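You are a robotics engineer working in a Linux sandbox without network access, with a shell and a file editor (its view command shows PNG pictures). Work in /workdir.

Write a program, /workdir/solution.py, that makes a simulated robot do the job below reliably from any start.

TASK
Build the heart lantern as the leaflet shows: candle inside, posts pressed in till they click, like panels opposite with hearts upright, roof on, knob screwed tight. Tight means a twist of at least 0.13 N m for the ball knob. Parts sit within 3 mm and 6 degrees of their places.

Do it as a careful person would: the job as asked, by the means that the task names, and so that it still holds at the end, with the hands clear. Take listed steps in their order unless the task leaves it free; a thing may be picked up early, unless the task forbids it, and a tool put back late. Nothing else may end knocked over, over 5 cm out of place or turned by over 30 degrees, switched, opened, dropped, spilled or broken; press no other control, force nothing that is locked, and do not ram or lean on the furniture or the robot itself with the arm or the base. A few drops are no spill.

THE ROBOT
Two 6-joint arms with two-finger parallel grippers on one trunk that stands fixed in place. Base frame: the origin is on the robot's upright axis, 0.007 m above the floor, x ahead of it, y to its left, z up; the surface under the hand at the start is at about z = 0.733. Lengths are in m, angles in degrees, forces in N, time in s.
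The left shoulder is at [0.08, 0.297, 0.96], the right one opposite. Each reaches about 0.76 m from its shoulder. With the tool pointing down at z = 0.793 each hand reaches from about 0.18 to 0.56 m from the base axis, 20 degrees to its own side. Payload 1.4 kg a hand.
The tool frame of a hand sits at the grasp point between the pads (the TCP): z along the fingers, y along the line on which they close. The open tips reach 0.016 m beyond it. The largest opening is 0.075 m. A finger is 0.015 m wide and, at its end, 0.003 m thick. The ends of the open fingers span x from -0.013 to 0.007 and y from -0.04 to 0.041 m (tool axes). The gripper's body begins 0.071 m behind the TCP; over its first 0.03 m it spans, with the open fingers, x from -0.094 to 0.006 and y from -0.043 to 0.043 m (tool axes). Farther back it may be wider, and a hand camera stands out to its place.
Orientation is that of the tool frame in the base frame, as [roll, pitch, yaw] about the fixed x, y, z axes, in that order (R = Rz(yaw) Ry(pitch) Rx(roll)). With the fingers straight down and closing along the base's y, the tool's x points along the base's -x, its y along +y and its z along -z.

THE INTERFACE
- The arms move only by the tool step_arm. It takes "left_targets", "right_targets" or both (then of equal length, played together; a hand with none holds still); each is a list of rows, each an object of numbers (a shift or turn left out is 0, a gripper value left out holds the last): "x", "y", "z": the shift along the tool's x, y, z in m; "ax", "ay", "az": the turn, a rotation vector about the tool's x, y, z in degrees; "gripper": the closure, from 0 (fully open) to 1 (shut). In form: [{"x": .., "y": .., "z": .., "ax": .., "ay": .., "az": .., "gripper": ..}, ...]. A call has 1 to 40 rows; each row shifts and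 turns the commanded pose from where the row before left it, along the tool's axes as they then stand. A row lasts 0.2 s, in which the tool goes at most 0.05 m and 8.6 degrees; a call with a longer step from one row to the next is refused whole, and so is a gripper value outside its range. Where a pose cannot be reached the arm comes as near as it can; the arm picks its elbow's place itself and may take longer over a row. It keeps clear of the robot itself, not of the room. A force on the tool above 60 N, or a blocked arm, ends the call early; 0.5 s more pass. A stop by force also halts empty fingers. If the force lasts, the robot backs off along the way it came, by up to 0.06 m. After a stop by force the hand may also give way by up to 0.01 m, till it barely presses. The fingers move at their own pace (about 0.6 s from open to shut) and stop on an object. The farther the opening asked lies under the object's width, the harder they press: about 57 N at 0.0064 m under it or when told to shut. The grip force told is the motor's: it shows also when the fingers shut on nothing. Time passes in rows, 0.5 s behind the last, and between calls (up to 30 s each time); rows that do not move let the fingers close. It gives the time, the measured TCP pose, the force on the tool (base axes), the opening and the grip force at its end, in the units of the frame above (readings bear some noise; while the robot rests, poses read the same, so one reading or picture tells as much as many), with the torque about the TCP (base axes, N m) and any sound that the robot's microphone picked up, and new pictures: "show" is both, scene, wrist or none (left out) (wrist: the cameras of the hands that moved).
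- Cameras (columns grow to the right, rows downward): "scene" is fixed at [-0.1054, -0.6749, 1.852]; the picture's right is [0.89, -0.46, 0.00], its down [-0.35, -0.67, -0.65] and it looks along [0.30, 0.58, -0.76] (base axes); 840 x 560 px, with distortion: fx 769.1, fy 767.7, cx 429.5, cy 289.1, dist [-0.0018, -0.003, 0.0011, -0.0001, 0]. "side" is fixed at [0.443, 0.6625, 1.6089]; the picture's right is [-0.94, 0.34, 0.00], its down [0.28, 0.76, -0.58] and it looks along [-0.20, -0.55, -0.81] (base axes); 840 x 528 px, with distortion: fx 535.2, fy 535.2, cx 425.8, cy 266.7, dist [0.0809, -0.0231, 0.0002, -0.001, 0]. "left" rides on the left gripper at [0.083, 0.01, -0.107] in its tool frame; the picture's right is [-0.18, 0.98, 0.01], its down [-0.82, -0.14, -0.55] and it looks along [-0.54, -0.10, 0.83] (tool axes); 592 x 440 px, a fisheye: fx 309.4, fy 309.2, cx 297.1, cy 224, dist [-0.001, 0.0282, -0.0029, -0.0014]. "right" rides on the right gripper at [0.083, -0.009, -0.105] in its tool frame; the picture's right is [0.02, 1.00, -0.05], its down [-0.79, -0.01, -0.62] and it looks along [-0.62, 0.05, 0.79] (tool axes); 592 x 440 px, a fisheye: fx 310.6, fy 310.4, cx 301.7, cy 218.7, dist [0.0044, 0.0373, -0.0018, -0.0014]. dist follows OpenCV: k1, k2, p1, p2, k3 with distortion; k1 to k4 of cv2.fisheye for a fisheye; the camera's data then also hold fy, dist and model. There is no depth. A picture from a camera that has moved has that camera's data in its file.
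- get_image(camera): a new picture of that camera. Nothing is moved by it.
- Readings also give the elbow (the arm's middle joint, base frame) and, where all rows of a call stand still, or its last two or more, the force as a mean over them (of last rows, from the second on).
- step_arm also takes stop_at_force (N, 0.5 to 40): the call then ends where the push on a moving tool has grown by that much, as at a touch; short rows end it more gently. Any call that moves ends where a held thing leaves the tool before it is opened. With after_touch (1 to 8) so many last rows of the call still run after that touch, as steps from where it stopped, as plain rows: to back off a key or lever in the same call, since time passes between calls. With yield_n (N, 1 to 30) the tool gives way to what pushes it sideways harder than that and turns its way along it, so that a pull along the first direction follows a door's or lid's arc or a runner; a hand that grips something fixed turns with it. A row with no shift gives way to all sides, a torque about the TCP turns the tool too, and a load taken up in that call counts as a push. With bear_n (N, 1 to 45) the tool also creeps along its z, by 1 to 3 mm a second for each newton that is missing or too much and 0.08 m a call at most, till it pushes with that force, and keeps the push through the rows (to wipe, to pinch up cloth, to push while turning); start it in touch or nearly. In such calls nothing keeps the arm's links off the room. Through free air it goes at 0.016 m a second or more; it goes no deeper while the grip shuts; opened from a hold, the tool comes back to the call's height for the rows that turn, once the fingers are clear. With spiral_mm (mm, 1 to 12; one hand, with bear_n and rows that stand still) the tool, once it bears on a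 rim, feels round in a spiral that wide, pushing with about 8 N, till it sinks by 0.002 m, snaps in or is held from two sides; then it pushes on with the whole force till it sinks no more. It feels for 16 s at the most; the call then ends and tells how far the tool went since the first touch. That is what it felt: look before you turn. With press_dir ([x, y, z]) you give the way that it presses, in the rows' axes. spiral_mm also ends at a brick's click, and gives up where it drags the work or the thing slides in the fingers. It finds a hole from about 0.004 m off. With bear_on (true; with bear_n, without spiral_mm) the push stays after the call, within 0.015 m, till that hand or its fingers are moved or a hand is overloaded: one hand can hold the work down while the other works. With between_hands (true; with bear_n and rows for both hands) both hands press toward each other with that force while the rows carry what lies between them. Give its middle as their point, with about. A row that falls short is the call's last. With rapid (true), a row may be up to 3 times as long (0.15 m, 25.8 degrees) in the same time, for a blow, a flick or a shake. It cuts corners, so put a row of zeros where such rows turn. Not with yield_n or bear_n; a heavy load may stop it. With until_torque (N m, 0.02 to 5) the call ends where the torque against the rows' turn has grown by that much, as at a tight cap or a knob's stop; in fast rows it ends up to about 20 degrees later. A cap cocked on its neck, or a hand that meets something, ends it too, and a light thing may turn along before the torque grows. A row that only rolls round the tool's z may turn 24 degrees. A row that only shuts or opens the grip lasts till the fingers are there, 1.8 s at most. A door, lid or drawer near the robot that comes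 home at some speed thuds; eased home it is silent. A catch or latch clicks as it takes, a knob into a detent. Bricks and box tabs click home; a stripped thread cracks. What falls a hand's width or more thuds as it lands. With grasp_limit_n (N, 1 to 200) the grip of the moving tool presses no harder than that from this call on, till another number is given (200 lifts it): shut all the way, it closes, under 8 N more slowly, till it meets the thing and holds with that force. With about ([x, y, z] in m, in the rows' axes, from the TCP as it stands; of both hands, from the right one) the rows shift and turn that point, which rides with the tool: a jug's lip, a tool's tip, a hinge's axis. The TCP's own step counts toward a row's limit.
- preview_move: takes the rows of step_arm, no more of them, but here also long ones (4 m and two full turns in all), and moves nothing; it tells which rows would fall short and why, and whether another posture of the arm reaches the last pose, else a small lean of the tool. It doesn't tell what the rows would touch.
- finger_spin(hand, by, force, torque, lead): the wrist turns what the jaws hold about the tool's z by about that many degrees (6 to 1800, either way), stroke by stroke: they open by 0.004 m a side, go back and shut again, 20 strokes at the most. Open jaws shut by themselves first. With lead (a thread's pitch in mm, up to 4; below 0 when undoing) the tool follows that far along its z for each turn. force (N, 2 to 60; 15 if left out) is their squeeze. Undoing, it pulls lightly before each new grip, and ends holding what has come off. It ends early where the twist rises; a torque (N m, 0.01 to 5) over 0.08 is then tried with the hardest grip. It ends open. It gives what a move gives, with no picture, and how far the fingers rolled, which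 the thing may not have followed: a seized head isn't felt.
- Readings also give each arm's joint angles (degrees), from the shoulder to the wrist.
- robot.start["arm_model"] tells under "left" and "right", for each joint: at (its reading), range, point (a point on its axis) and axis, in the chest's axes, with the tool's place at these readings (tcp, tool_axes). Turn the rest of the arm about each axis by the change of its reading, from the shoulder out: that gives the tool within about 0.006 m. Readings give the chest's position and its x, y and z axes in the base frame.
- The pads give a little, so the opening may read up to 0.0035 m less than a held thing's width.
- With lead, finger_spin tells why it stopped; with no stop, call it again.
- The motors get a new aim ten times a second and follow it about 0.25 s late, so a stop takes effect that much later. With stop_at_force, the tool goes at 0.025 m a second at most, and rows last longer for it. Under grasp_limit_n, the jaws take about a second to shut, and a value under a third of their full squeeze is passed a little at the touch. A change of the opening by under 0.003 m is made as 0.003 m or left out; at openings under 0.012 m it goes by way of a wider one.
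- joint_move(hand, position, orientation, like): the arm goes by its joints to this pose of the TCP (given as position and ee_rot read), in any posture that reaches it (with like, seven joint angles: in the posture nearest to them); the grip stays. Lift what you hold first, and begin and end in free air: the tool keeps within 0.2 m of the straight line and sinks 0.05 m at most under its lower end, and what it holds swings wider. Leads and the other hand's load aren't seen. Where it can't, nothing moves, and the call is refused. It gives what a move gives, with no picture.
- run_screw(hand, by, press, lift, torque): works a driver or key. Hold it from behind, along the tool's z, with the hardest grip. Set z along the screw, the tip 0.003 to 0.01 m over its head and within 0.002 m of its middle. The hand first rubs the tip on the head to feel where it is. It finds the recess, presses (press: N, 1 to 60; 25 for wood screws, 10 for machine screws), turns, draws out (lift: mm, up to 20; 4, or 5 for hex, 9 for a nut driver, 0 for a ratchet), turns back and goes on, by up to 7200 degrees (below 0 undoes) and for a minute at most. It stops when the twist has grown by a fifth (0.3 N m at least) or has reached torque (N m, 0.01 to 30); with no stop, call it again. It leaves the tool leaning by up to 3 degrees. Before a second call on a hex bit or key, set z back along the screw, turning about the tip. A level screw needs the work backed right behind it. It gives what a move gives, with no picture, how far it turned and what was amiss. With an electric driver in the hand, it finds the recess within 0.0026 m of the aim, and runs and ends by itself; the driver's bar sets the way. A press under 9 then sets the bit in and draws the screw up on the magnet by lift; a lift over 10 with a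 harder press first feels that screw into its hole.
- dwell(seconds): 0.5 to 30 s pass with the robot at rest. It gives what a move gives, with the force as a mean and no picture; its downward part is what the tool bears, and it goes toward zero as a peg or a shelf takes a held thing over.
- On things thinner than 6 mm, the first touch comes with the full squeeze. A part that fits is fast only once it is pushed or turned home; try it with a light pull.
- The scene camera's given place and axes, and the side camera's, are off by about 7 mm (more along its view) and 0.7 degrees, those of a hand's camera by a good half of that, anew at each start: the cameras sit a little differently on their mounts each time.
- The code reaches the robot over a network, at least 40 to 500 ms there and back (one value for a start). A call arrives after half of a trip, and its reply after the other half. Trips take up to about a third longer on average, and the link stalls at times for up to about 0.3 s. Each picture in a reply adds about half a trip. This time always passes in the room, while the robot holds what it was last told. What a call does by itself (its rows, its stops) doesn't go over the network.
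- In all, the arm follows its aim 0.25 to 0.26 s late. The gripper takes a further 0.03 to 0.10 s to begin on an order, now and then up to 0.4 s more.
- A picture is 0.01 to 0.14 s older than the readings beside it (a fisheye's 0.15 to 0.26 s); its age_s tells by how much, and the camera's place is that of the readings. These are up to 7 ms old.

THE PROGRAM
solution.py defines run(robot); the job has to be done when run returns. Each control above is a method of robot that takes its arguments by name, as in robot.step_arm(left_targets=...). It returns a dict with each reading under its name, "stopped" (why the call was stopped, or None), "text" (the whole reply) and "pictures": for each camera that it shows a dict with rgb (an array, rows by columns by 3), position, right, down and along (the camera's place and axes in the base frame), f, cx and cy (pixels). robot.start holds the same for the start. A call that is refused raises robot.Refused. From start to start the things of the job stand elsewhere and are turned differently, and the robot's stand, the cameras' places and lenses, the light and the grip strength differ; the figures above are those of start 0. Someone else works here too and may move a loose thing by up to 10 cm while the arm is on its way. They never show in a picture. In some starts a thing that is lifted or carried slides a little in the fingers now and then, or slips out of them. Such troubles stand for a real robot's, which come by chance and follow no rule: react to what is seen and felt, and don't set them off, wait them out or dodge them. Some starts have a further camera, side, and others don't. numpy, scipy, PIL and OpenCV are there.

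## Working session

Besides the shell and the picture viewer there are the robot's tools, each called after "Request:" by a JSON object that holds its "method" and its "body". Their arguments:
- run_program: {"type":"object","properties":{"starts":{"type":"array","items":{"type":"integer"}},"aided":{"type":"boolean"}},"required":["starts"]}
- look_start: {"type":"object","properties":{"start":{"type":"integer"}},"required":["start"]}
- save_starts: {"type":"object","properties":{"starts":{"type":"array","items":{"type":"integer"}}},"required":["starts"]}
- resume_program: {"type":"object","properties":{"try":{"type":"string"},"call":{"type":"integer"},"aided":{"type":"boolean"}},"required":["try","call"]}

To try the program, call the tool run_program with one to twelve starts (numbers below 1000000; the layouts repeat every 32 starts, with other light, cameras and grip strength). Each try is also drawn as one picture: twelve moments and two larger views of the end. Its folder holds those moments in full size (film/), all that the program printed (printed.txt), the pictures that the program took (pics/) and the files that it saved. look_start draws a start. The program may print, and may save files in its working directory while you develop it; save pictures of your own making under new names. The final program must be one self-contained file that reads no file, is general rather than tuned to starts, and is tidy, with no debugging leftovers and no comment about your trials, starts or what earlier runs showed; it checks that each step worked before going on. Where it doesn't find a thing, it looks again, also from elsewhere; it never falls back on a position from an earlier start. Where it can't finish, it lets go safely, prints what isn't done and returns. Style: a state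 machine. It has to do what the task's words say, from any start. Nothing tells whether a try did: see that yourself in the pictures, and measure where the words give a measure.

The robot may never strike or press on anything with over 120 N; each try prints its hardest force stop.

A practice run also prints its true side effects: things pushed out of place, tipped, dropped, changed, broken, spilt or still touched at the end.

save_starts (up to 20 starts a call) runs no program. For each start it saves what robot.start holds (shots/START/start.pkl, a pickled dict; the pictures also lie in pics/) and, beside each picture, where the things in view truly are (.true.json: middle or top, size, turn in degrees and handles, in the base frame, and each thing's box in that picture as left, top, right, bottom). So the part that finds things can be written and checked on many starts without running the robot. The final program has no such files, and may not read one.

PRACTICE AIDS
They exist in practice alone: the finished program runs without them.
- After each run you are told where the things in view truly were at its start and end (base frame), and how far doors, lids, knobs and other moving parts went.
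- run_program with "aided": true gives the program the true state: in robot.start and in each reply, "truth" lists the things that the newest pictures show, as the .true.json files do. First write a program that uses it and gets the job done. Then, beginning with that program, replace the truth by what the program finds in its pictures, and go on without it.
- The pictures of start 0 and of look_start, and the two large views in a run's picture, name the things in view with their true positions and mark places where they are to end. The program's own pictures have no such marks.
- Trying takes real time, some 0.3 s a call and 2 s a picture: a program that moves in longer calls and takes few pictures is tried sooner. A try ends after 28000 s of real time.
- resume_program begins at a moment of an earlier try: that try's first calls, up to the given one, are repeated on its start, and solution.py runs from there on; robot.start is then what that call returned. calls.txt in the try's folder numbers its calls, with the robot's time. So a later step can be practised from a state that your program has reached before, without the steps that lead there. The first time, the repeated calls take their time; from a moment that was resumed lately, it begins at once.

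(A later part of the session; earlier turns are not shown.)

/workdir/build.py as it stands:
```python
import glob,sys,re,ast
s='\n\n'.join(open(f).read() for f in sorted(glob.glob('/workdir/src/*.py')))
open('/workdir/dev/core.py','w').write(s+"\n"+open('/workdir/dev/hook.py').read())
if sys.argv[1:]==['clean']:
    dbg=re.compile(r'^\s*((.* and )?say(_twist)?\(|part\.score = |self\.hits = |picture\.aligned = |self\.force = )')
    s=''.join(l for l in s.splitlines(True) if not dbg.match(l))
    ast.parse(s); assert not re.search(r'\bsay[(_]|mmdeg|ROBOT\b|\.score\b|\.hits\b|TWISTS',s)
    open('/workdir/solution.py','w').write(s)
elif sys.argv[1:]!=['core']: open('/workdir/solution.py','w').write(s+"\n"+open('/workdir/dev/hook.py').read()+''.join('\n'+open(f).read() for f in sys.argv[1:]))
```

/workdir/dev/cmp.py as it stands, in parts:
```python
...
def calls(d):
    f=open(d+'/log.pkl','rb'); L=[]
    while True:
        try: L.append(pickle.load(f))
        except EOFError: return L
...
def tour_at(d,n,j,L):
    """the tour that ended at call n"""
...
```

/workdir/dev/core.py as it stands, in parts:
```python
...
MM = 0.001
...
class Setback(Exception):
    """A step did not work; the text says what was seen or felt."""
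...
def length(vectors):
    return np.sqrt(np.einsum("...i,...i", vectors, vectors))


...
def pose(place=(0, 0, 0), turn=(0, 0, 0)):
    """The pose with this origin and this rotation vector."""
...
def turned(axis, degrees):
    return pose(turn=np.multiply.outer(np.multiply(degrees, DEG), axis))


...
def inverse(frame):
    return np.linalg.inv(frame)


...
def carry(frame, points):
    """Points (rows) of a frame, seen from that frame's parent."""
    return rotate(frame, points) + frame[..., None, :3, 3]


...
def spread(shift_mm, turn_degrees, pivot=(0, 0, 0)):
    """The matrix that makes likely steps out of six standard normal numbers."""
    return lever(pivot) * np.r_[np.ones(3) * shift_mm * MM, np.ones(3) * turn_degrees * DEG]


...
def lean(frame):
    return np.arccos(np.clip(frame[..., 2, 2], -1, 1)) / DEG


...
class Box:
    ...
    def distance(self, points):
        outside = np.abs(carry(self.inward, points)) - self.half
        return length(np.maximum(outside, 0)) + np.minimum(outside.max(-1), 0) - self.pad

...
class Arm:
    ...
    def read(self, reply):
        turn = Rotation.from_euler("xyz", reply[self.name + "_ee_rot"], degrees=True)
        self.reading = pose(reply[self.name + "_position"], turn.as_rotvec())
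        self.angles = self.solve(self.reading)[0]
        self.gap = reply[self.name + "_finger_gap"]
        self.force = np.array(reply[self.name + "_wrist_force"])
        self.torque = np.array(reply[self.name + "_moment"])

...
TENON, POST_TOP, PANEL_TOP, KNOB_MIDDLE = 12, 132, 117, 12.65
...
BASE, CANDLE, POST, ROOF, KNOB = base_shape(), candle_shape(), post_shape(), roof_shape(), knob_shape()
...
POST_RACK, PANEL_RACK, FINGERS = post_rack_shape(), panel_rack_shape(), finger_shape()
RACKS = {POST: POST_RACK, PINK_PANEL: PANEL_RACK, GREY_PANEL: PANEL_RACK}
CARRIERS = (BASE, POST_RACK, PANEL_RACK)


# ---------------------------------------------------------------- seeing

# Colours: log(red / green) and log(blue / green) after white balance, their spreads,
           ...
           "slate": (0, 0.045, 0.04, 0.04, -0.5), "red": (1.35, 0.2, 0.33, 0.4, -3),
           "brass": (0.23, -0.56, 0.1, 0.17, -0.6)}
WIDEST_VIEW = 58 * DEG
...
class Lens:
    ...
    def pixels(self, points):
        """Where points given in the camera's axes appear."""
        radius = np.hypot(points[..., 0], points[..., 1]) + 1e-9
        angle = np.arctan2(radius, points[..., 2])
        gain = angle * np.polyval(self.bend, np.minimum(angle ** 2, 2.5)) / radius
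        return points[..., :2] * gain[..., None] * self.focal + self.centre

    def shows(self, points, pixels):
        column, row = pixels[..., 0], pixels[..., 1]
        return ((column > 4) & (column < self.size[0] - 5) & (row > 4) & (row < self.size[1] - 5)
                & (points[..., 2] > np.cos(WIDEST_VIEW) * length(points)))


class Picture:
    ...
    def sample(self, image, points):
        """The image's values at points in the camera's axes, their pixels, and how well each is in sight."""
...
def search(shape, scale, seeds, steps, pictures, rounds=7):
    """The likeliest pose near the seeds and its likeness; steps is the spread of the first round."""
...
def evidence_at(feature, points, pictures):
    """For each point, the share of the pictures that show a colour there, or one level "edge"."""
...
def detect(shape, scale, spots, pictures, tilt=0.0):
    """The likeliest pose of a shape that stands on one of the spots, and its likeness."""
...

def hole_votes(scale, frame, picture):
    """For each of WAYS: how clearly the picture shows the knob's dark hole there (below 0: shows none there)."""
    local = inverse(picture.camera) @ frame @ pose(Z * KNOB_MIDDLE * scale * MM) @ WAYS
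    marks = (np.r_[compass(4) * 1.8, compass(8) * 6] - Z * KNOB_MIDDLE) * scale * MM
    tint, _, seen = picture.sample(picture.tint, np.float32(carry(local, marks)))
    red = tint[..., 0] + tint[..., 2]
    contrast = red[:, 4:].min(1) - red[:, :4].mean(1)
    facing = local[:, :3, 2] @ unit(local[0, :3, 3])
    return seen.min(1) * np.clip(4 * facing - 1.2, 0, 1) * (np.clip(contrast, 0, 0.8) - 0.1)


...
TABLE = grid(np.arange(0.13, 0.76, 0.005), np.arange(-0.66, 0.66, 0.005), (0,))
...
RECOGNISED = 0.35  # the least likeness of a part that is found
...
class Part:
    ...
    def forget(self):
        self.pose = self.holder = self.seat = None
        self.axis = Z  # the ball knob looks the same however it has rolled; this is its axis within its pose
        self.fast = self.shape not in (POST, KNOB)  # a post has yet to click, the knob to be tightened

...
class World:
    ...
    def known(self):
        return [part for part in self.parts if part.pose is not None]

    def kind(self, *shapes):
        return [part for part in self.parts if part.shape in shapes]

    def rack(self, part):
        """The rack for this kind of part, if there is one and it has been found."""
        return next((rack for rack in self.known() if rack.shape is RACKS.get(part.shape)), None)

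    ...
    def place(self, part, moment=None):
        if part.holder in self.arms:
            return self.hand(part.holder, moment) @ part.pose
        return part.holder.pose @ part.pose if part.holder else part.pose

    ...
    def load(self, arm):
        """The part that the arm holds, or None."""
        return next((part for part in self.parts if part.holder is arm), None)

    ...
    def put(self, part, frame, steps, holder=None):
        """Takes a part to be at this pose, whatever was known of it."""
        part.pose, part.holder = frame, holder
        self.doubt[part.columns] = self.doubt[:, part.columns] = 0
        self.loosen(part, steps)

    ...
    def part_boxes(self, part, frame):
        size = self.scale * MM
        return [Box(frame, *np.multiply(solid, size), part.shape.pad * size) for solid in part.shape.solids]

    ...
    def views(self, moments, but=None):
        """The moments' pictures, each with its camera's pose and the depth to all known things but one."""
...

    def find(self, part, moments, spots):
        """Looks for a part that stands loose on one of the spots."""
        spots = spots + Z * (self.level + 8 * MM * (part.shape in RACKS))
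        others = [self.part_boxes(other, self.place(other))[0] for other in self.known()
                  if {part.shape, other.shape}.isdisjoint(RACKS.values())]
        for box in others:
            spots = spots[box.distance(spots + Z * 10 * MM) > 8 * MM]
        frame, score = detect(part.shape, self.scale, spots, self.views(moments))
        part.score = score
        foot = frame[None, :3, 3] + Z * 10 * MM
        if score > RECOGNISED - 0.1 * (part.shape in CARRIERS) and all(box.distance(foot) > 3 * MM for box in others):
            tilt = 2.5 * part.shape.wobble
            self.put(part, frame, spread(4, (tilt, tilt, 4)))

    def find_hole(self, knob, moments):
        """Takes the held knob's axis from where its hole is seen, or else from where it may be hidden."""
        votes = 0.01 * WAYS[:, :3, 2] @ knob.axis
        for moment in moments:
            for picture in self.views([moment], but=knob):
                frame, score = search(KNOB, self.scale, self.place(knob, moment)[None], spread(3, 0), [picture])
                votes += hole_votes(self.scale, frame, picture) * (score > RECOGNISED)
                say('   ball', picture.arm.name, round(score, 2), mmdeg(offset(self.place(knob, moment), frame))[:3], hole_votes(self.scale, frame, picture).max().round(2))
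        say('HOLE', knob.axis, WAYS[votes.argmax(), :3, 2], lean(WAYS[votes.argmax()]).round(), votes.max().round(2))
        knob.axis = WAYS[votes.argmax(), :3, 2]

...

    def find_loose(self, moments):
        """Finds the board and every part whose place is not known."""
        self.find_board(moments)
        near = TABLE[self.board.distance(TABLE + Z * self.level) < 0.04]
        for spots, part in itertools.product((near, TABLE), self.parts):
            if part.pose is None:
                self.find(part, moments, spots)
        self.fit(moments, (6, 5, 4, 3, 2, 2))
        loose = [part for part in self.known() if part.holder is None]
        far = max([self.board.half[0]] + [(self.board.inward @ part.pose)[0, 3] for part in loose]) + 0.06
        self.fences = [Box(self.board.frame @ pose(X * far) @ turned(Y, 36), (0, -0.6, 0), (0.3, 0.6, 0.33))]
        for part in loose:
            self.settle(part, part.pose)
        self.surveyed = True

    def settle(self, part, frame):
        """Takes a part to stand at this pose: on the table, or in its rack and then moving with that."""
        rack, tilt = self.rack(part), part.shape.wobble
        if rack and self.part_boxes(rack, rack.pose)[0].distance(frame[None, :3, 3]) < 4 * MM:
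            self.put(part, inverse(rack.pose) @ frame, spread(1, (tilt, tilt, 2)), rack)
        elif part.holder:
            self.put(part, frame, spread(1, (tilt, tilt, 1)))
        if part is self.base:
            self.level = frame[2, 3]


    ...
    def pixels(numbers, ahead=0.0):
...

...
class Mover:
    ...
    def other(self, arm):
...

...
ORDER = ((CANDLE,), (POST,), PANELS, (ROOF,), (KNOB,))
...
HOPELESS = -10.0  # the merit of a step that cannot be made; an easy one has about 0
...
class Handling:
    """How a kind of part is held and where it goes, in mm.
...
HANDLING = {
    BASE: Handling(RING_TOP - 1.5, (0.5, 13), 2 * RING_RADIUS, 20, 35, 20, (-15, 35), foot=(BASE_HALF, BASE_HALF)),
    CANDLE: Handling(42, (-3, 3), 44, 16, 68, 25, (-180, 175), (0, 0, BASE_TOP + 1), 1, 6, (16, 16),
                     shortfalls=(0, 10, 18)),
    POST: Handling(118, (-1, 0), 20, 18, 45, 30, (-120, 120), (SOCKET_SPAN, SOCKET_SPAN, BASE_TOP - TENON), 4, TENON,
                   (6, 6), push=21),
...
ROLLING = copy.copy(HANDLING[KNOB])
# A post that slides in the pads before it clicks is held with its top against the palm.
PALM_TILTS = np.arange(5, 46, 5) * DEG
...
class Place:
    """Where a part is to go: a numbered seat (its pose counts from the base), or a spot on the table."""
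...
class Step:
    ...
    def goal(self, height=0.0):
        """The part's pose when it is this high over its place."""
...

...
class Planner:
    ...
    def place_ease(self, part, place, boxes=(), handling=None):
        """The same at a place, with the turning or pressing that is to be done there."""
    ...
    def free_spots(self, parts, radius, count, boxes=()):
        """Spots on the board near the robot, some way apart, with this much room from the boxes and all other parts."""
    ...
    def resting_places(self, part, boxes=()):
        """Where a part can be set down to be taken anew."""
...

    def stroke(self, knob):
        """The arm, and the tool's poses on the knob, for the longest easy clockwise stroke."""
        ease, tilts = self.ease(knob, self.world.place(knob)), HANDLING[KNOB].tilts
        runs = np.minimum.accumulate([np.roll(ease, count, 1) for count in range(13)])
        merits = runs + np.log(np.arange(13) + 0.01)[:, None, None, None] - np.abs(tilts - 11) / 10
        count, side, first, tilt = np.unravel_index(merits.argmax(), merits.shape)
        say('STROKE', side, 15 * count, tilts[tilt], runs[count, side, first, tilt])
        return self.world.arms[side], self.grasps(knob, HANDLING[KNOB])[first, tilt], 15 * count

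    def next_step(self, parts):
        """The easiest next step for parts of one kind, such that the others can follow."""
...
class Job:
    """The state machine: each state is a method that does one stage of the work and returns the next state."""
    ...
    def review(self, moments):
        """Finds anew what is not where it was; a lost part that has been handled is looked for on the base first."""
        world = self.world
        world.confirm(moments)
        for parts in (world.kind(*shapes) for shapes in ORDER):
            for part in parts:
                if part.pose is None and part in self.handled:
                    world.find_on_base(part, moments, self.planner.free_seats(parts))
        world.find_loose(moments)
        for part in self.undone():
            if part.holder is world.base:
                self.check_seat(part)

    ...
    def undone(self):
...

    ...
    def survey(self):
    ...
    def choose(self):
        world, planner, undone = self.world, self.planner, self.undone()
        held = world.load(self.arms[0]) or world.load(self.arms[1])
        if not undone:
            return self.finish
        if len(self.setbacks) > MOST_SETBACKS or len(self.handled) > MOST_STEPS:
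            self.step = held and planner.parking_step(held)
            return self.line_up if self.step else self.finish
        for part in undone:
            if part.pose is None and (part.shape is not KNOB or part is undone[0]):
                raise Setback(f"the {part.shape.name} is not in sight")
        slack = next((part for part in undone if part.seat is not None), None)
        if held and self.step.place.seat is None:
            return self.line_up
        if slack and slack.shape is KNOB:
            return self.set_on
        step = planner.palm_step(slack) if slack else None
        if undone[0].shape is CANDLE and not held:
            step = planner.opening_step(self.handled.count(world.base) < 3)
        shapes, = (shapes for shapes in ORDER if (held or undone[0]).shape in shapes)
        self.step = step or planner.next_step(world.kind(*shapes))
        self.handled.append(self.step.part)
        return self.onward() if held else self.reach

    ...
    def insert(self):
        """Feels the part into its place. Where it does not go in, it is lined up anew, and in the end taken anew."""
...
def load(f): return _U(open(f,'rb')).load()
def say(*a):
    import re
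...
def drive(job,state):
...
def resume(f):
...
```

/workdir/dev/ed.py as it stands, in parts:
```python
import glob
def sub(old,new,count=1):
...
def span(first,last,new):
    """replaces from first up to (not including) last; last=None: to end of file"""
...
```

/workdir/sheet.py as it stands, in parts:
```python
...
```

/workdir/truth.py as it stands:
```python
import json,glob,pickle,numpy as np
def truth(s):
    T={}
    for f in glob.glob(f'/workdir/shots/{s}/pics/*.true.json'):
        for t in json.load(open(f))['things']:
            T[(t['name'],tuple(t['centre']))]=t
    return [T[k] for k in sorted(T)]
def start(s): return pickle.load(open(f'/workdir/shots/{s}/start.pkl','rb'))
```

View /workdir/v/b.jpg

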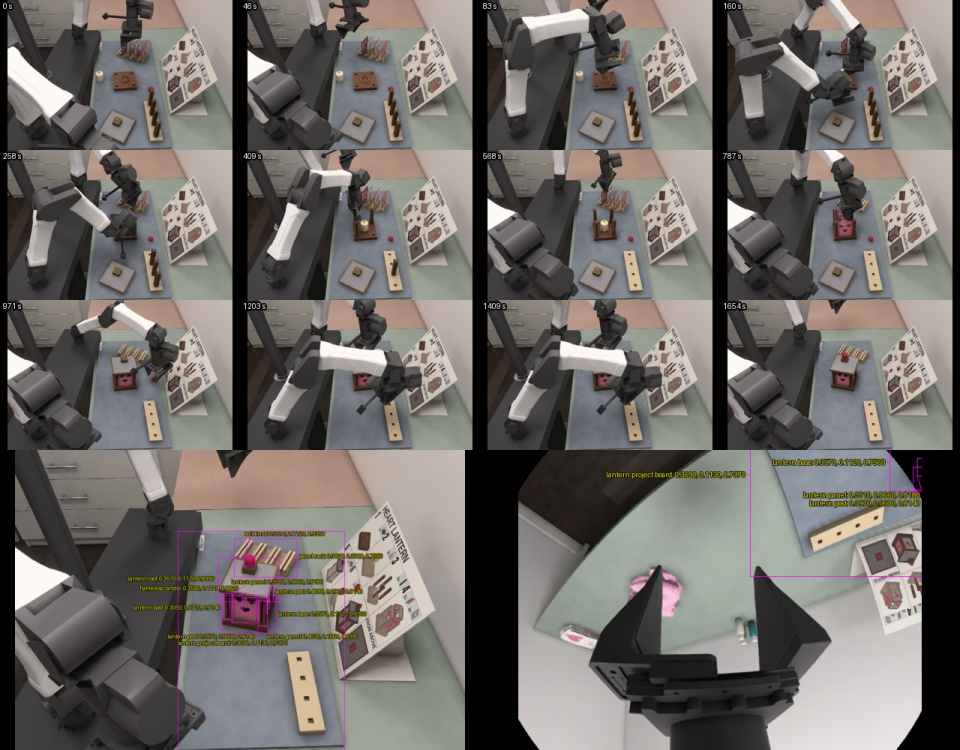

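```bash
cd /workdir && export OMP_NUM_THREADS=1 OPENBLAS_NUM_THREADS=1 && rm -rf v/src_clean2 && cp -r src v/src_clean2 && cat > /tmp/e.py <<'E'
from ed import *
sub('''CARRIERS = (BASE, POST_RACK, PANEL_RACK)
''','''CARRIERS = (BASE, POST_RACK, PANEL_RACK)
# Parts that can be taken up when they lie on their side: half their thickness, the middle of their body, and the
# height and colour of what tells their ends apart (the tenon, the flame).
LYING = {POST: (10, (TENON + POST_TOP) / 2, TENON / 2, "wood"), CANDLE: (22, 28, 69, "flame")}
''')
sub('''           "brass": (0.23, -0.56, 0.1, 0.17, -0.6)}''','''           "brass": (0.23, -0.56, 0.1, 0.17, -0.6), "flame": (0.45, -0.8, 0.25, 0.4, -3)}''')
sub('''def hole_votes(''','''def detect_lying(shape, scale, spots, pictures):
    """The same for a shape that has fallen on its side."""
    (half, middle, mark), colour = np.multiply(LYING[shape][:3], scale * MM), LYING[shape][3]
    spots = spots + Z * half
    spots = spots[np.argsort(-evidence_at(shape.core[0][0], spots, pictures))[:300]]
    seeds = pose(spots)[:, None] @ turned(Z, np.arange(0, 180, 10)) @ turned(Y, 90) @ pose(-Z * middle)
    frame, score = search(shape, scale, seeds.reshape(-1, 4, 4), spread((3, 3, 1.5), (0, 0, 3)), pictures, rounds=9)
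    frames = frame @ pose(Z * middle) @ turned(X, (0, 180)) @ pose(-Z * middle)
    return frames[evidence_at(colour, (frames @ pose(Z * mark))[:, :3, 3], pictures).argmax()], score


def hole_votes(''')
E
PYTHONPATH=dev python3 /tmp/e.py; python3 build.py core; grep -h SURVEY runs/040_start2046/dbg.txt | head -3; cat > /tmp/t.py <<'E'
import sys,time; sys.path.insert(0,'/workdir/dev')
from cmp import *
d='runs/040_start2046'; L=calls(d); j=load(d+'/st/201_choose.pkl'); w=j.world
ms=tour_at(d,200,j,L); print(len(ms))
for p in w.kind(POST): print(p.score,p.pose is not None and w.place(p)[:3,3]*1000,p.holder)
p=[p for p in w.kind(POST) if p.holder is None][0]; p.forget()
pics=w.views(ms); near=TABLE[w.board.distance(TABLE+Z*w.level)<.04]
for sp in (near,TABLE):
  for k in range(2):
    t=time.time(); f,s=detect_lying(POST,w.scale,sp+Z*w.level,pics); print(round(s,2),(f@pose(Z*.066*w.scale))[:3,3]*1000,f[:3,2],round(time.time()-t,1),w.level, evidence_at('wood',(f@pose(np.outer((6,138),Z)*MM*w.scale))[:,:3,3],pics))
f,s=detect_lying(CANDLE,w.scale,near+Z*w.level,pics); print('no candle',s,f[:3,3])
c=w.kind(CANDLE)[0]; c0=w.place(c); c.forget(); pics=w.views(ms)
for z in (62,65,68,71,74,77):
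    v=[]
    for pic in pics:
        t,_,seen=pic.sample(pic.tint,np.float32(carry(inverse(pic.camera)@c0,[Z*z*MM*w.scale])))
        if seen[0]>.3: v.append(t[0]-np.r_[pic.lens.white,0])
    print(z,len(v),np.median(v,0),np.std(v,0))
E
python3 /tmp/t.py
```

```text
54 SURVEY 0.982 []
201 SURVEY 0.982 []
379 SURVEY 0.983 [('post', np.float64(0.36))]
16
0.542994156292552 [ 577.18 -248.41  758.59] <core.Part object at 0x7f32fc1a7490>
0.5741785606727035 [ 555.92 -133.41  757.93] <core.Part object at 0x7f32fc1a7490>
0.5884064345732695 [ 567.13 -191.28  757.93] <core.Part object at 0x7f32fc1a7490>
0.5837983277974668 [ 578.45 -249.06  757.99] <core.Part object at 0x7f32fc1a7490>Traceback (most recent call last):
  File "/tmp/t.py", line 6, in <module>
    p=[p for p in w.kind(POST) if p.holder is None][0]; p.forget()
      ~~~~~~~~~~~~~~~~~~~~~~~~~~~~~~~~~~~~~~~~~~~~~^^^
IndexError: list index out of range
```

```bash
cd /workdir && export OMP_NUM_THREADS=1 OPENBLAS_NUM_THREADS=1 && sed -n '/^class Box/,/^def free_depth/p' src/10_geometry.py && sed -i 's/^p=\[p for p in w.kind(POST) if p.holder is None\]\[0\]; p.forget()/p=w.kind(POST)[0]; p.forget()/' /tmp/t.py && python3 /tmp/t.py | tail -11
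```

```text
class Box:
    """A solid that hides things and is in the way; pad rounds it off outward."""

    def __init__(self, frame, low, high, pad=0.0):
        self.frame = frame @ pose(np.add(low, high) / 2)
        self.inward = inverse(self.frame)
        self.half = np.abs(np.subtract(high, low)) / 2
        self.pad = pad

    def distance(self, points):
        outside = np.abs(carry(self.inward, points)) - self.half
        return length(np.maximum(outside, 0)) + np.minimum(outside.max(-1), 0) - self.pad

    def depth(self, eye, rays):
        """How far each ray from the eye runs before it meets the box."""
        origin, rays = carry(self.inward, eye[None]).T, self.inward[:3, :3] @ rays.T + 1e-9
        wall = np.sign(rays) * (self.half[:, None] - 0.2 * MM)
        enter, leave = ((-wall - origin) / rays).max(0), ((wall - origin) / rays).min(0)
        return np.where((enter < leave) & (enter > 0), enter, np.inf)


def free_depth(boxes, eye, rays):
0.65 [518.21  81.15 756.57] [0.01 1.   0.  ] 1.6 0.7489921591559826 [0.48 0.33]
0.65 [517.91  82.44 756.92] [-0.  1.  0.] 1.6 0.7489921591559826 [0.47 0.3 ]
0.6 [338.76  15.02 756.28] [ 0.02 -1.   -0.  ] 1.7 0.7489921591559826 [0.69 0.28]
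0.65 [518.3   81.35 757.41] [0. 1. 0.] 1.7 0.7489921591559826 [0.46 0.35]
no candle 0.25193829481443125 [ 0.58 -0.2   0.77]
62 11 [ 0.33 -0.55 -0.41] [0.05 0.14 0.09]
65 11 [ 0.34 -0.62 -0.4 ] [0.04 0.12 0.08]
68 11 [ 0.32 -0.56 -0.3 ] [0.04 0.12 0.09]
71 11 [ 0.3  -0.52 -0.26] [0.04 0.13 0.1 ]
74 11 [ 0.27 -0.45 -0.24] [0.05 0.14 0.09]
77 11 [ 0.19 -0.31 -0.17] [0.07 0.13 0.11]
```

```bash
cd /workdir && export OMP_NUM_THREADS=1 OPENBLAS_NUM_THREADS=1 && cat dev/crop.py | head -30; cat > /tmp/t.py <<'E'
import sys,time; sys.path.insert(0,'/workdir/dev')
from cmp import *
d='runs/040_start2046'; L=calls(d); j=load(d+'/st/201_choose.pkl'); w=j.world
ms=tour_at(d,200,j,L); w.kind(POST)[0].forget()
pics=w.views(ms); ims=[]
for p in pics:
    P=np.float32(carry(inverse(p.camera),np.array([[.518,.082,.757]]))); uv=p.lens.pixels(P)
    if p.lens.shows(P,uv)[0]:
        ims.append(cv2.resize(cv2.getRectSubPix(p.rgb[:,:,::-1].copy(),(200,200),tuple(map(float,uv[0]))),None,fx=1.4,fy=1.4))
ims=(ims+[ims[0]*0]*8)[:8]
cv2.imwrite('v/b.jpg',np.vstack([np.hstack(ims[:4]),np.hstack(ims[4:])]))
E
python3 /tmp/t.py
```

```text
import sys; sys.path.insert(0,'/workdir/dev')
from cmp import *
def crops(d,ns,shape,half=.028,size=300,mid=KNOB_MIDDLE):
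    L=calls(d); out=[]
    for n in ns:
        j=state_at(d,n); w=j.world; m=moment_at(d,n,j,L); p=w.kind(shape)[0]
        for pic in m.pictures:
            cam=w.hand(pic.arm,m)@pic.arm.mount; c=carry(inverse(cam)@w.place(p,m),(Z*mid*MM)[None]); uv=pic.lens.pixels(c)
            if pic.lens.shows(c,uv)[0] and length(c)[0]<.4:
                r=half/length(c)[0]*pic.lens.focal[0]; k=size/2/r
                im=cv2.warpAffine(pic.rgb[:,:,::-1],np.array([[k,0,size/2-k*uv[0,0]],[0,k,size/2-k*uv[0,1]]]),(size,size),flags=cv2.INTER_CUBIC)
                cv2.putText(im,f'{n}{pic.arm.name[0]} {length(c)[0]*1000:.0f}',(3,14),0,.5,(0,255,255),1); out.append(im)
    return out
def tile(ims,cols,f='/workdir/v/b.jpg'):
    ims=ims+[ims[0]*0]*(-len(ims)%cols); cv2.imwrite(f,np.vstack([np.hstack(ims[i:i+cols]) for i in range(0,len(ims),cols)]),[1,92])
```

View /workdir/v/b.jpg

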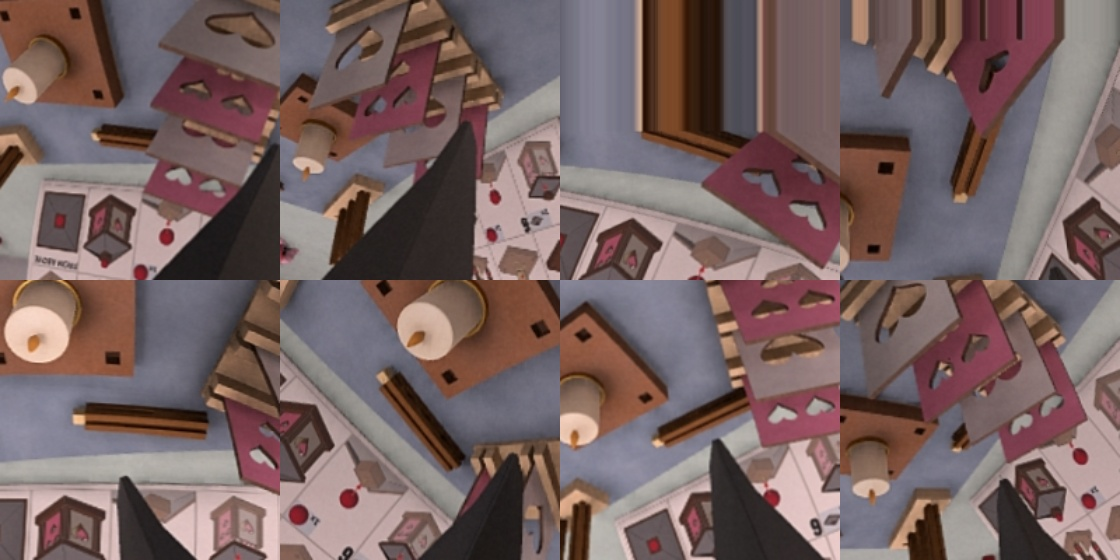

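```bash
cd /workdir && export OMP_NUM_THREADS=1 OPENBLAS_NUM_THREADS=1 && cat > /tmp/e.py <<'E'
from ed import *
sub('''TENON / 2, "wood"), CANDLE: (22, 28, 69, "flame")}
''','''TENON / 2, "pine"), CANDLE: (22, 28, 68, "flame")}


def lying(shape, scale, spots, yaws):
    """The poses of a shape that lies with its middle over these spots."""
    half, middle = np.multiply(LYING[shape][:2], scale * MM)
    return (pose(np.add(spots, Z * half))[:, None] @ turned(Z, yaws) @ turned(Y, 90) @ pose(-Z * middle)).reshape(-1, 4, 4)
''')
sub('''"flame": (0.45, -0.8, 0.25, 0.4, -3)''','''"flame": (0.36, -0.62, 0.13, 0.27, -3)''')
span("def detect_lying(","def hole_votes(",'''def detect_lying(shape, scale, spots, pictures):
    """The same for a shape that has fallen on its side."""
    (half, middle, mark), colour = np.multiply(LYING[shape][:3], scale * MM), LYING[shape][3]
    spots = spots[np.argsort(-evidence_at(shape.core[0][0], spots + Z * half, pictures))[:300]]
    frame, score = search(shape, scale, lying(shape, scale, spots, np.arange(0, 180, 10)),
                          spread((3, 3, 1.5), (0, 0, 3)), pictures, rounds=9)
    frames = frame @ pose(Z * middle) @ turned(X, (0, 180)) @ pose(-Z * middle)
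    return frames[evidence_at(colour, (frames @ pose(Z * mark))[:, :3, 3], pictures).argmax()], score


''')
span("    def find(self, part, moments, spots):","    def find_hole(",'''    def find(self, part, moments, spots):
        """Looks for a part that stands loose on one of the spots, or has fallen over there."""
        shape, spots, pictures = part.shape, spots + Z * self.level, self.views(moments)
        others = [self.part_boxes(other, self.place(other))[0] for other in self.known()
                  if {shape, other.shape}.isdisjoint(RACKS.values())]
        floor = Z * 8 * MM * (shape in RACKS)
        for box in others:
            spots = spots[box.distance(spots + floor + Z * 10 * MM) > 8 * MM]
        found = [detect(shape, self.scale, spots + floor, pictures)]
        if shape in LYING:
            for picture in pictures:
                picture.depth -= 10 * MM  # so that the faces of known parts do not pass for it
            found.append(detect_lying(shape, self.scale, spots, pictures))
        part.score = max(s for f, s in found)
        len(found) > 1 and found[1][1] > 0.3 and say('   lying', shape.name, [round(float(s), 2) for f, s in found], found[1][0][:3, 3] * 1000, found[1][0][:3, 2])
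        for frame, score in sorted(found, key=lambda pair: pair[1]):
            inner = np.array([(frame @ pose(Z * 10 * MM))[:3, 3], self.part_boxes(part, frame)[0].frame[:3, 3]])
            if score > RECOGNISED - 0.1 * (shape in CARRIERS) and all(box.distance(inner).min() > 3 * MM for box in others):
                self.put(part, frame, spread(4, (2.5 * shape.wobble, 2.5 * shape.wobble, 4)))

''')
sub('''        if rack and self.part_boxes(rack, rack.pose)[0].distance(frame[None, :3, 3]) < 4 * MM:''',
'''        if rack and lean(frame) < 45 and self.part_boxes(rack, rack.pose)[0].distance(frame[None, :3, 3]) < 4 * MM:''')
sub('''# A post that slides in the pads''','''# A post that lies on its side is taken with the very tips of the fingers.
FALLEN = {POST: Handling(100, (-1, 11), 20, 18, 55, 30, (-120, 120), foot=(6, 6)), CANDLE: HANDLING[CANDLE]}
# A post that slides in the pads''')
sub('''    def stroke(self, knob):''','''    def raising_step(self, part):
        """A step that stands a fallen part up or, if there is little room for that, lays it where there is more."""
        handling = FALLEN[part.shape]
        stands = {place: self.place_ease(part, place, handling=handling) for place in self.resting_places(part)}

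        def raisings(ease):
            return [self.step(part, ease, place, stands[place], handling) for place in stands]

        pick, spots = self.ease(part, part.pose, handling=handling), self.free_spots([part], 0.05, 4)
        options = [(step.merit, step) for step in raisings(pick)]
        for frame in lying(part.shape, self.world.scale, np.reshape(spots, (-1, 3)), np.arange(0, 360, 45)):
            ease = self.ease(part, frame, handling=handling)
            step = self.step(part, pick, Place(frame), ease, handling)
            options += [(step.merit + raising.merit, step) for raising in raisings(ease)]
        merit, best = max(options, key=lambda option: option[0], default=(HOPELESS, None))
        if merit <= HOPELESS:
            raise Setback(f"no arm can stand the {part.shape.name} up")
        say('RAISING', part.shape.name, best.arm.name, best.goal()[:3, 3], 'lean', round(lean(best.goal())), 'tilt', round(180 - lean(best.grasp)), round(best.merit, 2), round(merit, 2))
        return best

    def stroke(self, knob):''')
sub('''        self.step = step or planner.next_step(world.kind(*shapes))
''','''        fallen = [part for part in world.kind(*shapes) if part.holder is None and lean(part.pose) > 45]
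        if fallen and not held:
            step = planner.raising_step(fallen[0])
        self.step = step or planner.next_step(world.kind(*shapes))
''')
E
PYTHONPATH=dev python3 /tmp/e.py; python3 build.py core; cat build.py | head -40; cat > /tmp/t.py <<'E'
import sys,time; sys.path.insert(0,'/workdir/dev')
from cmp import *
d='runs/040_start2046'; L=calls(d); j=load(d+'/st/201_choose.pkl'); w=j.world
ms=tour_at(d,200,j,L); p=w.kind(POST)[0]; near=TABLE[w.board.distance(TABLE+Z*w.level)<.04]
for sp in (near,TABLE,near,TABLE):
    p.forget(); w.find(p,ms,sp)
w.find_loose(ms); print(p.pose[:3,3],p.pose[:3,2],p.holder)
for a in j.arms: a.read(L[201][2])
t=time.time(); j.choose(); print(time.time()-t)
E
python3 /tmp/t.py
```

```text
import glob,sys,re,ast
s='\n\n'.join(open(f).read() for f in sorted(glob.glob('/workdir/src/*.py')))
open('/workdir/dev/core.py','w').write(s+"\n"+open('/workdir/dev/hook.py').read())
if sys.argv[1:]==['clean']:
    dbg=re.compile(r'^\s*((.* and )?say(_twist)?\(|part\.score = |self\.hits = |picture\.aligned = |self\.force = )')
    s=''.join(l for l in s.splitlines(True) if not dbg.match(l))
    ast.parse(s); assert not re.search(r'\bsay[(_]|mmdeg|ROBOT\b|\.score\b|\.hits\b|TWISTS',s)
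    open('/workdir/solution.py','w').write(s)
elif sys.argv[1:]!=['core']: open('/workdir/solution.py','w').write(s+"\n"+open('/workdir/dev/hook.py').read()+''.join('\n'+open(f).read() for f in sys.argv[1:]))
   lying post [0.53, 0.65] [518.12  17.56 756.86] [-0.  1.  0.]
   lying post [0.54, 0.65] [518.46  17.9  757.24] [-0.01  1.    0.  ]
   lying post [0.55, 0.65] [517.84  16.32 756.55] [0.01 1.   0.  ]
   lying post [0.51, 0.65] [517.01  16.38 757.04] [0.01 1.   0.  ]
[0.52 0.02 0.76] [ 0.  1. -0.] None
RAISING post left [ 0.39 -0.2   0.76] lean 90 tilt 80 -2.93 -4.61
0.27167439460754395
```

```bash
cd /workdir && export OMP_NUM_THREADS=1 OPENBLAS_NUM_THREADS=1 && cat > /tmp/e.py <<'E'
from ed import *
span("    def find(self, part, moments, spots):","    def find_hole(",'''    def find(self, part, moments, spots):
        """Looks for a part that stands loose on one of the spots, or has fallen over there."""
        shape, pictures = part.shape, self.views(moments)
        for picture in pictures:
            picture.depth -= 10 * MM  # hides the faces of known parts, which might pass for this one
        others = [self.part_boxes(other, self.place(other))[0] for other in self.known()
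                  if {shape, other.shape}.isdisjoint(RACKS.values())]
        spots, floor = spots + Z * self.level, Z * 8 * MM * (shape in RACKS)
        for box in others:
            spots = spots[box.distance(spots + floor + Z * 10 * MM) > 8 * MM]
        found = [detect(shape, self.scale, spots + floor, pictures)]
        if shape in LYING:
            found.append(detect_lying(shape, self.scale, spots, pictures))
        frame, score = max(found, key=lambda pair: pair[1])
        part.score = score
        len(found) > 1 and found[1][1] > 0.3 and say('   lying', shape.name, [round(float(s), 2) for f, s in found], found[1][0][:3, 3] * 1000, found[1][0][:3, 2])
        inner = np.r_[carry(frame, [Z * 10 * MM]), self.part_boxes(part, frame)[0].frame[None, :3, 3]]
        free = all(box.distance(inner).min() > 3 * MM for box in others)
        if free and score > RECOGNISED - 0.1 * (shape in CARRIERS):
            self.put(part, frame, spread(4, (2.5 * shape.wobble, 2.5 * shape.wobble, 4)))

''')
E
PYTHONPATH=dev python3 /tmp/e.py; python3 build.py core; cat > dev/t60.py <<'E'
import sys,time,re; sys.path.insert(0,'/workdir/dev')
from cmp import *
for d in sorted(glob.glob(f'runs/{sys.argv[1]}_start*')):
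    L=calls(d); f=sorted(glob.glob(d+'/st/*_choose.pkl'),key=lambda f:int(f.split('/')[-1].split('_')[0]))[0]; n=int(f.split('/')[-1].split('_')[0])
    old=load(f).world; j=load(d+'/st/000_survey.pkl'); w=j.world
    ms=tour_at(d,n,j,L); j.tour=lambda:ms; out=[]; core.say=lambda *a:out.append(a)
    t=time.time(); j.survey()
    ds=[min(length((w.place(p)-old.place(q))[:3,3]) for q in old.kind(p.shape) if q.pose is not None) if p.pose is not None else 9 for p in w.parts]
    S=lambda w:' '.join(f'{min(p.score for p in w.kind(*s))*100:.0f}' for s in (*ORDER,(POST_RACK,),(PANEL_RACK,)))
    print(d[-4:],round(max(ds)*1000,1),'|',S(old),'|',S(w),'|',round(time.time()-t),[a[2] for a in out if a[0]=='   lying'],flush=True)
E
(python3 dev/t60.py 039 > /tmp/a.txt 2>&1 &  python3 dev/t60.py 040 > /tmp/b.txt 2>&1; wait); cat /tmp/a.txt /tmp/b.txt
```

```text
2020 0.8 | 80 61 58 79 82 78 61 | 80 61 58 79 82 77 62 | 27 [[0.8, 0.35], [0.64, 0.32]]
2028 1.4 | 82 63 61 81 83 71 69 | 82 62 61 81 83 71 69 | 26 [[0.82, 0.34], [0.65, 0.3]]
2029 0.8 | 75 59 58 79 73 79 69 | 75 59 59 79 73 78 70 | 26 [[0.75, 0.33], [0.62, 0.39], [0.65, 0.38], [0.59, 0.38], [0.6, 0.38]]
2030 3.7 | 83 57 50 78 73 75 69 | 81 57 46 78 72 74 66 | 26 [[0.81, 0.33], [0.58, 0.38], [0.57, 0.39], [0.57, 0.39], [0.57, 0.39]]
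2031 1.0 | 78 48 49 71 64 63 65 | 78 48 49 70 64 63 66 | 26 [[0.78, 0.38]]
2032 0.6 | 83 58 52 78 74 75 72 | 83 58 52 78 74 75 71 | 27 [[0.83, 0.35], [0.58, 0.32]]
2033 7.6 | 69 61 53 77 82 76 69 | 71 62 54 78 85 77 67 | 27 [[0.71, 0.32], [0.66, 0.31], [0.65, 0.31], [0.65, 0.31], [0.62, 0.31]]
2034 0.7 | 49 47 56 75 77 73 67 | 49 49 56 75 78 73 68 | 26 []
2035 3.0 | 61 55 53 83 78 76 72 | 57 46 54 76 70 71 70 | 26 [[0.57, 0.31]]
2036 1.1 | 81 65 45 79 82 80 68 | 81 64 45 79 82 80 66 | 26 [[0.81, 0.4], [0.65, 0.32], [0.64, 0.33], [0.65, 0.36], [0.65, 0.34]]
2037 0.4 | 70 64 55 80 81 74 65 | 70 64 54 80 81 74 64 | 26 [[0.7, 0.31]]
2038 0.8 | 60 61 43 83 67 80 68 | 61 61 43 83 67 80 69 | 25 []
2032 0.5 | 83 59 52 79 73 75 72 | 83 58 52 79 73 75 71 | 27 [[0.83, 0.35], [0.67, 0.31]]
2039 1.7 | 50 61 44 79 61 79 68 | 49 61 40 79 61 78 66 | 27 []
2040 2.9 | 53 55 56 73 48 65 63 | 54 55 57 73 50 64 60 | 30 [[0.59, 0.31], [0.6, 0.31], [0.56, 0.31], [0.55, 0.31], [0.54, 0.31]]
2041 1.1 | 73 53 60 66 71 74 70 | 73 57 61 67 73 75 70 | 26 [[0.73, 0.31]]
2042 1.3 | 57 48 60 80 78 73 71 | 57 48 60 81 78 73 72 | 26 [[0.57, 0.33], [0.51, 0.35], [0.49, 0.35], [0.5, 0.35], [0.48, 0.35]]
2043 7.7 | 78 50 58 73 69 68 67 | 76 42 53 65 64 60 63 | 26 [[0.76, 0.36], [0.5, 0.39], [0.46, 0.39], [0.47, 0.39], [0.42, 0.39]]
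2044 1.0 | 76 54 53 75 73 71 71 | 77 55 54 75 73 70 72 | 29 [[0.77, 0.33]]
2045 0.9 | 52 50 54 70 79 78 69 | 53 51 54 70 79 78 70 | 27 [[0.58, 0.32], [0.51, 0.34], [0.51, 0.33]]
2046 0.3 | 72 57 58 82 71 78 72 | 72 58 58 82 71 78 70 | 27 [[0.72, 0.36], [0.58, 0.37], [0.58, 0.37], [0.59, 0.38], [0.58, 0.37]]
2047 1.3 | 64 60 52 81 46 67 70 | 64 61 52 82 46 67 69 | 26 [[0.64, 0.32], [0.63, 0.41], [0.62, 0.4], [0.61, 0.33], [0.62, 0.4]]
2064 2.3 | 82 64 49 83 78 74 71 | 82 64 49 83 78 74 70 | 26 [[0.82, 0.35], [0.72, 0.3], [0.71, 0.3], [0.64, 0.3]]
2068 0.6 | 75 54 55 81 75 77 70 | 75 55 55 81 75 79 69 | 25 [[0.75, 0.34]]
```

```bash
cd /workdir && export OMP_NUM_THREADS=1 OPENBLAS_NUM_THREADS=1 && cat > /tmp/e.py <<'E'
from ed import *
sub('''    def find(self, part, moments, spots):
        """Looks for a part that stands loose on one of the spots, or has fallen over there."""''','''    def find(self, part, moments, spots, may_lie):
        """Looks for a part that stands loose on one of the spots, or has fallen over there."""''')
sub('''        found = [detect(shape, self.scale, spots + floor, pictures)]
        if shape in LYING:
            found.append(detect_lying(shape, self.scale, spots, pictures))
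''','''        found = [detect(shape, self.scale, spots + floor, pictures)]
        if may_lie and shape in LYING:
            frame, score = detect_lying(shape, self.scale, spots, pictures)
            found.append((frame, score - 0.05))
''')
sub("    def find_loose(self, moments):","    def find_loose(self, moments, may_lie=False):")
sub("                self.find(part, moments, spots)","                self.find(part, moments, spots, may_lie)")
sub('''        world.find_loose(moments)
        for part in self.undone():''','''        world.find_loose(moments, may_lie=True)
        for part in self.undone():''')
sub('''    return (pose(np.add(spots, Z * half))[:, None] @ turned(Z, yaws) @ turned(Y, 90) @ pose(-Z * middle)).reshape(-1, 4, 4)
''','''    return (pose(spots + Z * half)[:, None] @ turned(Z, yaws) @ turned(Y, 90) @ pose(-Z * middle)).reshape(-1, 4, 4)
''')
E
PYTHONPATH=dev python3 /tmp/e.py; cat > dev/x_res.py <<'E'
def _run(robot):
    job=resume('/workdir/runs/040_start2046/st/147_survey.pkl'); ch=Job.choose
    def choose(self):
        if any(p.fast for p in self.world.kind(POST)) or len(self.setbacks)>3: return None
        return ch(self)
    Job.choose=choose
    drive(job,job.survey)
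E
python3 build.py dev/x_res.py
```

```text
(no output)
```

Request:
{"method": "resume_program", "body": {"try": "040_start2046", "call": 147}}

```text
start 2046: the program ran to its end; ended at 691 s after 176 calls; force stops 0; side effects: none; picture: runs/042_start2046/film.png
truly, at the start (base frame, m): lantern base middle [0.482, -0.042, 0.761], turned 34.0 degrees; flameless candle middle [0.278, 0.305, 0.786], turned -98.0 degrees; lantern panel middle [0.333, 0.242, 0.811], turned -107.0 degrees; lantern panel middle [0.385, 0.226, 0.811], turned -107.0 degrees; lantern panel middle [0.488, 0.194, 0.811], turned 72.0 degrees; lantern panel middle [0.436, 0.21, 0.811], turned -107.0 degrees; lantern roof middle [0.361, -0.327, 0.781], turned 65.0 degrees; lantern post middle [0.592, -0.306, 0.82], turned -79.0 degrees; lantern post middle [0.581, -0.249, 0.82], turned -170.0 degrees; lantern post middle [0.569, -0.191, 0.82], turned -163.0 degrees; lantern post middle [0.558, -0.133, 0.82], turned 95.0 degrees; ball knob middle [0.235, 0.037, 0.759], turned -68.0 degrees; lantern project board middle [0.412, -0.007, 0.742], turned -81.0 degrees; panel rack middle [0.41, 0.218, 0.76], turned -17.0 degrees; post rack middle [0.575, -0.22, 0.756], turned 101.0 degrees
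truly, at the end (base frame, m): lantern base middle [0.396, 0.007, 0.761], turned 0.0 degrees; flameless candle middle [0.396, 0.007, 0.81], turned -174.0 degrees; lantern panel middle [0.333, 0.242, 0.811], turned -107.0 degrees; lantern panel middle [0.385, 0.226, 0.811], turned -107.0 degrees; lantern panel middle [0.488, 0.194, 0.811], turned 72.0 degrees; lantern panel middle [0.436, 0.21, 0.811], turned -107.0 degrees; lantern roof middle [0.361, -0.327, 0.781], turned 65.0 degrees; lantern post middle [0.445, 0.056, 0.823], turned 179.0 degrees; lantern post middle [0.578, -0.249, 0.82], turned -171.0 degrees; lantern post middle [0.567, -0.191, 0.82], turned -164.0 degrees; lantern post middle [0.557, -0.133, 0.82], turned 94.0 degrees; ball knob middle [0.235, 0.037, 0.759], turned -68.0 degrees; panel rack middle [0.41, 0.218, 0.76], turned -17.0 degrees
```

```bash
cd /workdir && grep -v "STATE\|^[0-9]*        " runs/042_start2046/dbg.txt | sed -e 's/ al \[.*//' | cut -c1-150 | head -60
```

```text
201 CONFIRM ba91 ca*87 po79 po78 po74 pi84 gr90 pi80 gr88 ro76 kn93 po82 pa85
201 ONBASE 0.14
201    lying post [0.59, 0.6] [517.38 15.65 756.93] [0.01 1. 0]
201 SURVEY 0.982 []
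201 RAISING post left [0.39 -0.2 0.76] lean 90 tilt 80 -2.93 -4.61
206   look post [0.96 0] [-0.4 0.2 0 0 0 -0.2]
213   look post [0.93 0] [0.4 0.1 0.2 0 0 0]
213    slip [0.3 0.4 -1.1 -0.1 0 -0.2]
214    gap 0.0189 19.6 54.6
218   look post [0.93 0] [-0.4 0.6 0.2 0 -0.2 -0.4]
223   look post [0.91 0] [0.6 0 -0.6 0 0.2 0.1]
229   look post [0.95 0] [0 -0.2 0 0 -0.1 0.1]
236   look post [0.92 0] [0.8 0.5 0.3 0 0 0.2]
238 RAISING post right [0.59 -0.31 0.76] lean 0 tilt 55 -1.68 -1.68
243   look post [1. 0] [-0.2 0.2 -0.1 0 0 0]
248   look post [1. 0] [0.1 -0.2 -0.2 0 0 0]
248    slip [-1.2 0.6 1.7 0 0.3 0]
249    gap 0.0189 19.6 55.1
253   look post [0.98 0] [0.7 -0.5 -1.5 0.2 0.4 -0.3]
258   look post [0.96 0] [-0.2 0 0.5 0 -0.5 0]
263   look post [0.91 0] [0 0 0.1 0 -0.1 0]
264    PECK [-7.4 -1.7 -12.4 -0.2 1.5 -0.3]
265    down [-2.7 0 -1. 0.4 0.6 -0.1]
271   look post rack [0.92 0] [-1.4 -0.4 0 0 0 -0.8] post [0.91 0] [0.3 -2.3 0.2 0 0.1 0.9]
273 PLAN post right seat 0 tilt 30 -0.06
278   look post rack [0.96 0] [-0.3 0.9 0 0 0 0.1] post [0.95 0] [-0.1 -0.1 -0.1 -0.1 0.2 0.5]
286   look post rack [0.96 0] [0.2 -0.5 0 0 0 -0.1] post [0.97 0] [-0.1 -0.2 0 0 0.1 -0.7]
286    slip [-0.1 -2.5 -0.4 0.1 -0.3 0.2]
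290   look post rack [0.96 0] [0 -1.1 0 0 0 0] post [0.95 0] [-0.1 -0.1 0 0 0 -0.3]
290    slip [-0.2 -2.5 -0.3 0.2 -0.3 0.2]
295   look post rack [0.95 0] [-0.3 0.5 0 0 0 0] post [0.92 0] [-0.1 0 0 -0.1 0 0.2]
295    slip [-0.8 1.5 0.2 0 -0.3 0.1]
296    gap 0.019 19.6 55.1
300   look post rack [0.96 0] [0.2 0.3 0 0 0 -0.1] post [0.96 0] [-0.1 1.4 0.1 -0.5 0 0.5]
305   look base [0.88 0] [-0.2 -0.2 0 0 0 -0.1] post [0.46 0.9 0.52 4.] [6.1 -0.9 -1.1 0 2.6 -0.8]
310   look base [0.88 0] [0 -0.2 0 0 0 0] post [0.85 0.93 0.52 4.] [0.8 -0.2 1.8 -0.2 -0.3 -0.5]
311    PECK [-1.3 -0.2 -9. -0.4 0.4 0.1]
312    down [-1.9 1.3 0.9 0 0.4 0.2]
314 SOUND heard: snap
314    pressed 9 True
321   look base [0.92 0] [0 0 0 0 0 -0.1] post [0.94 0] [0 0.1 -0.2 0 0 -0.4]
321    SITS [-0.01 0.08 -0.17 0.03 -0.02 -0.44]
```

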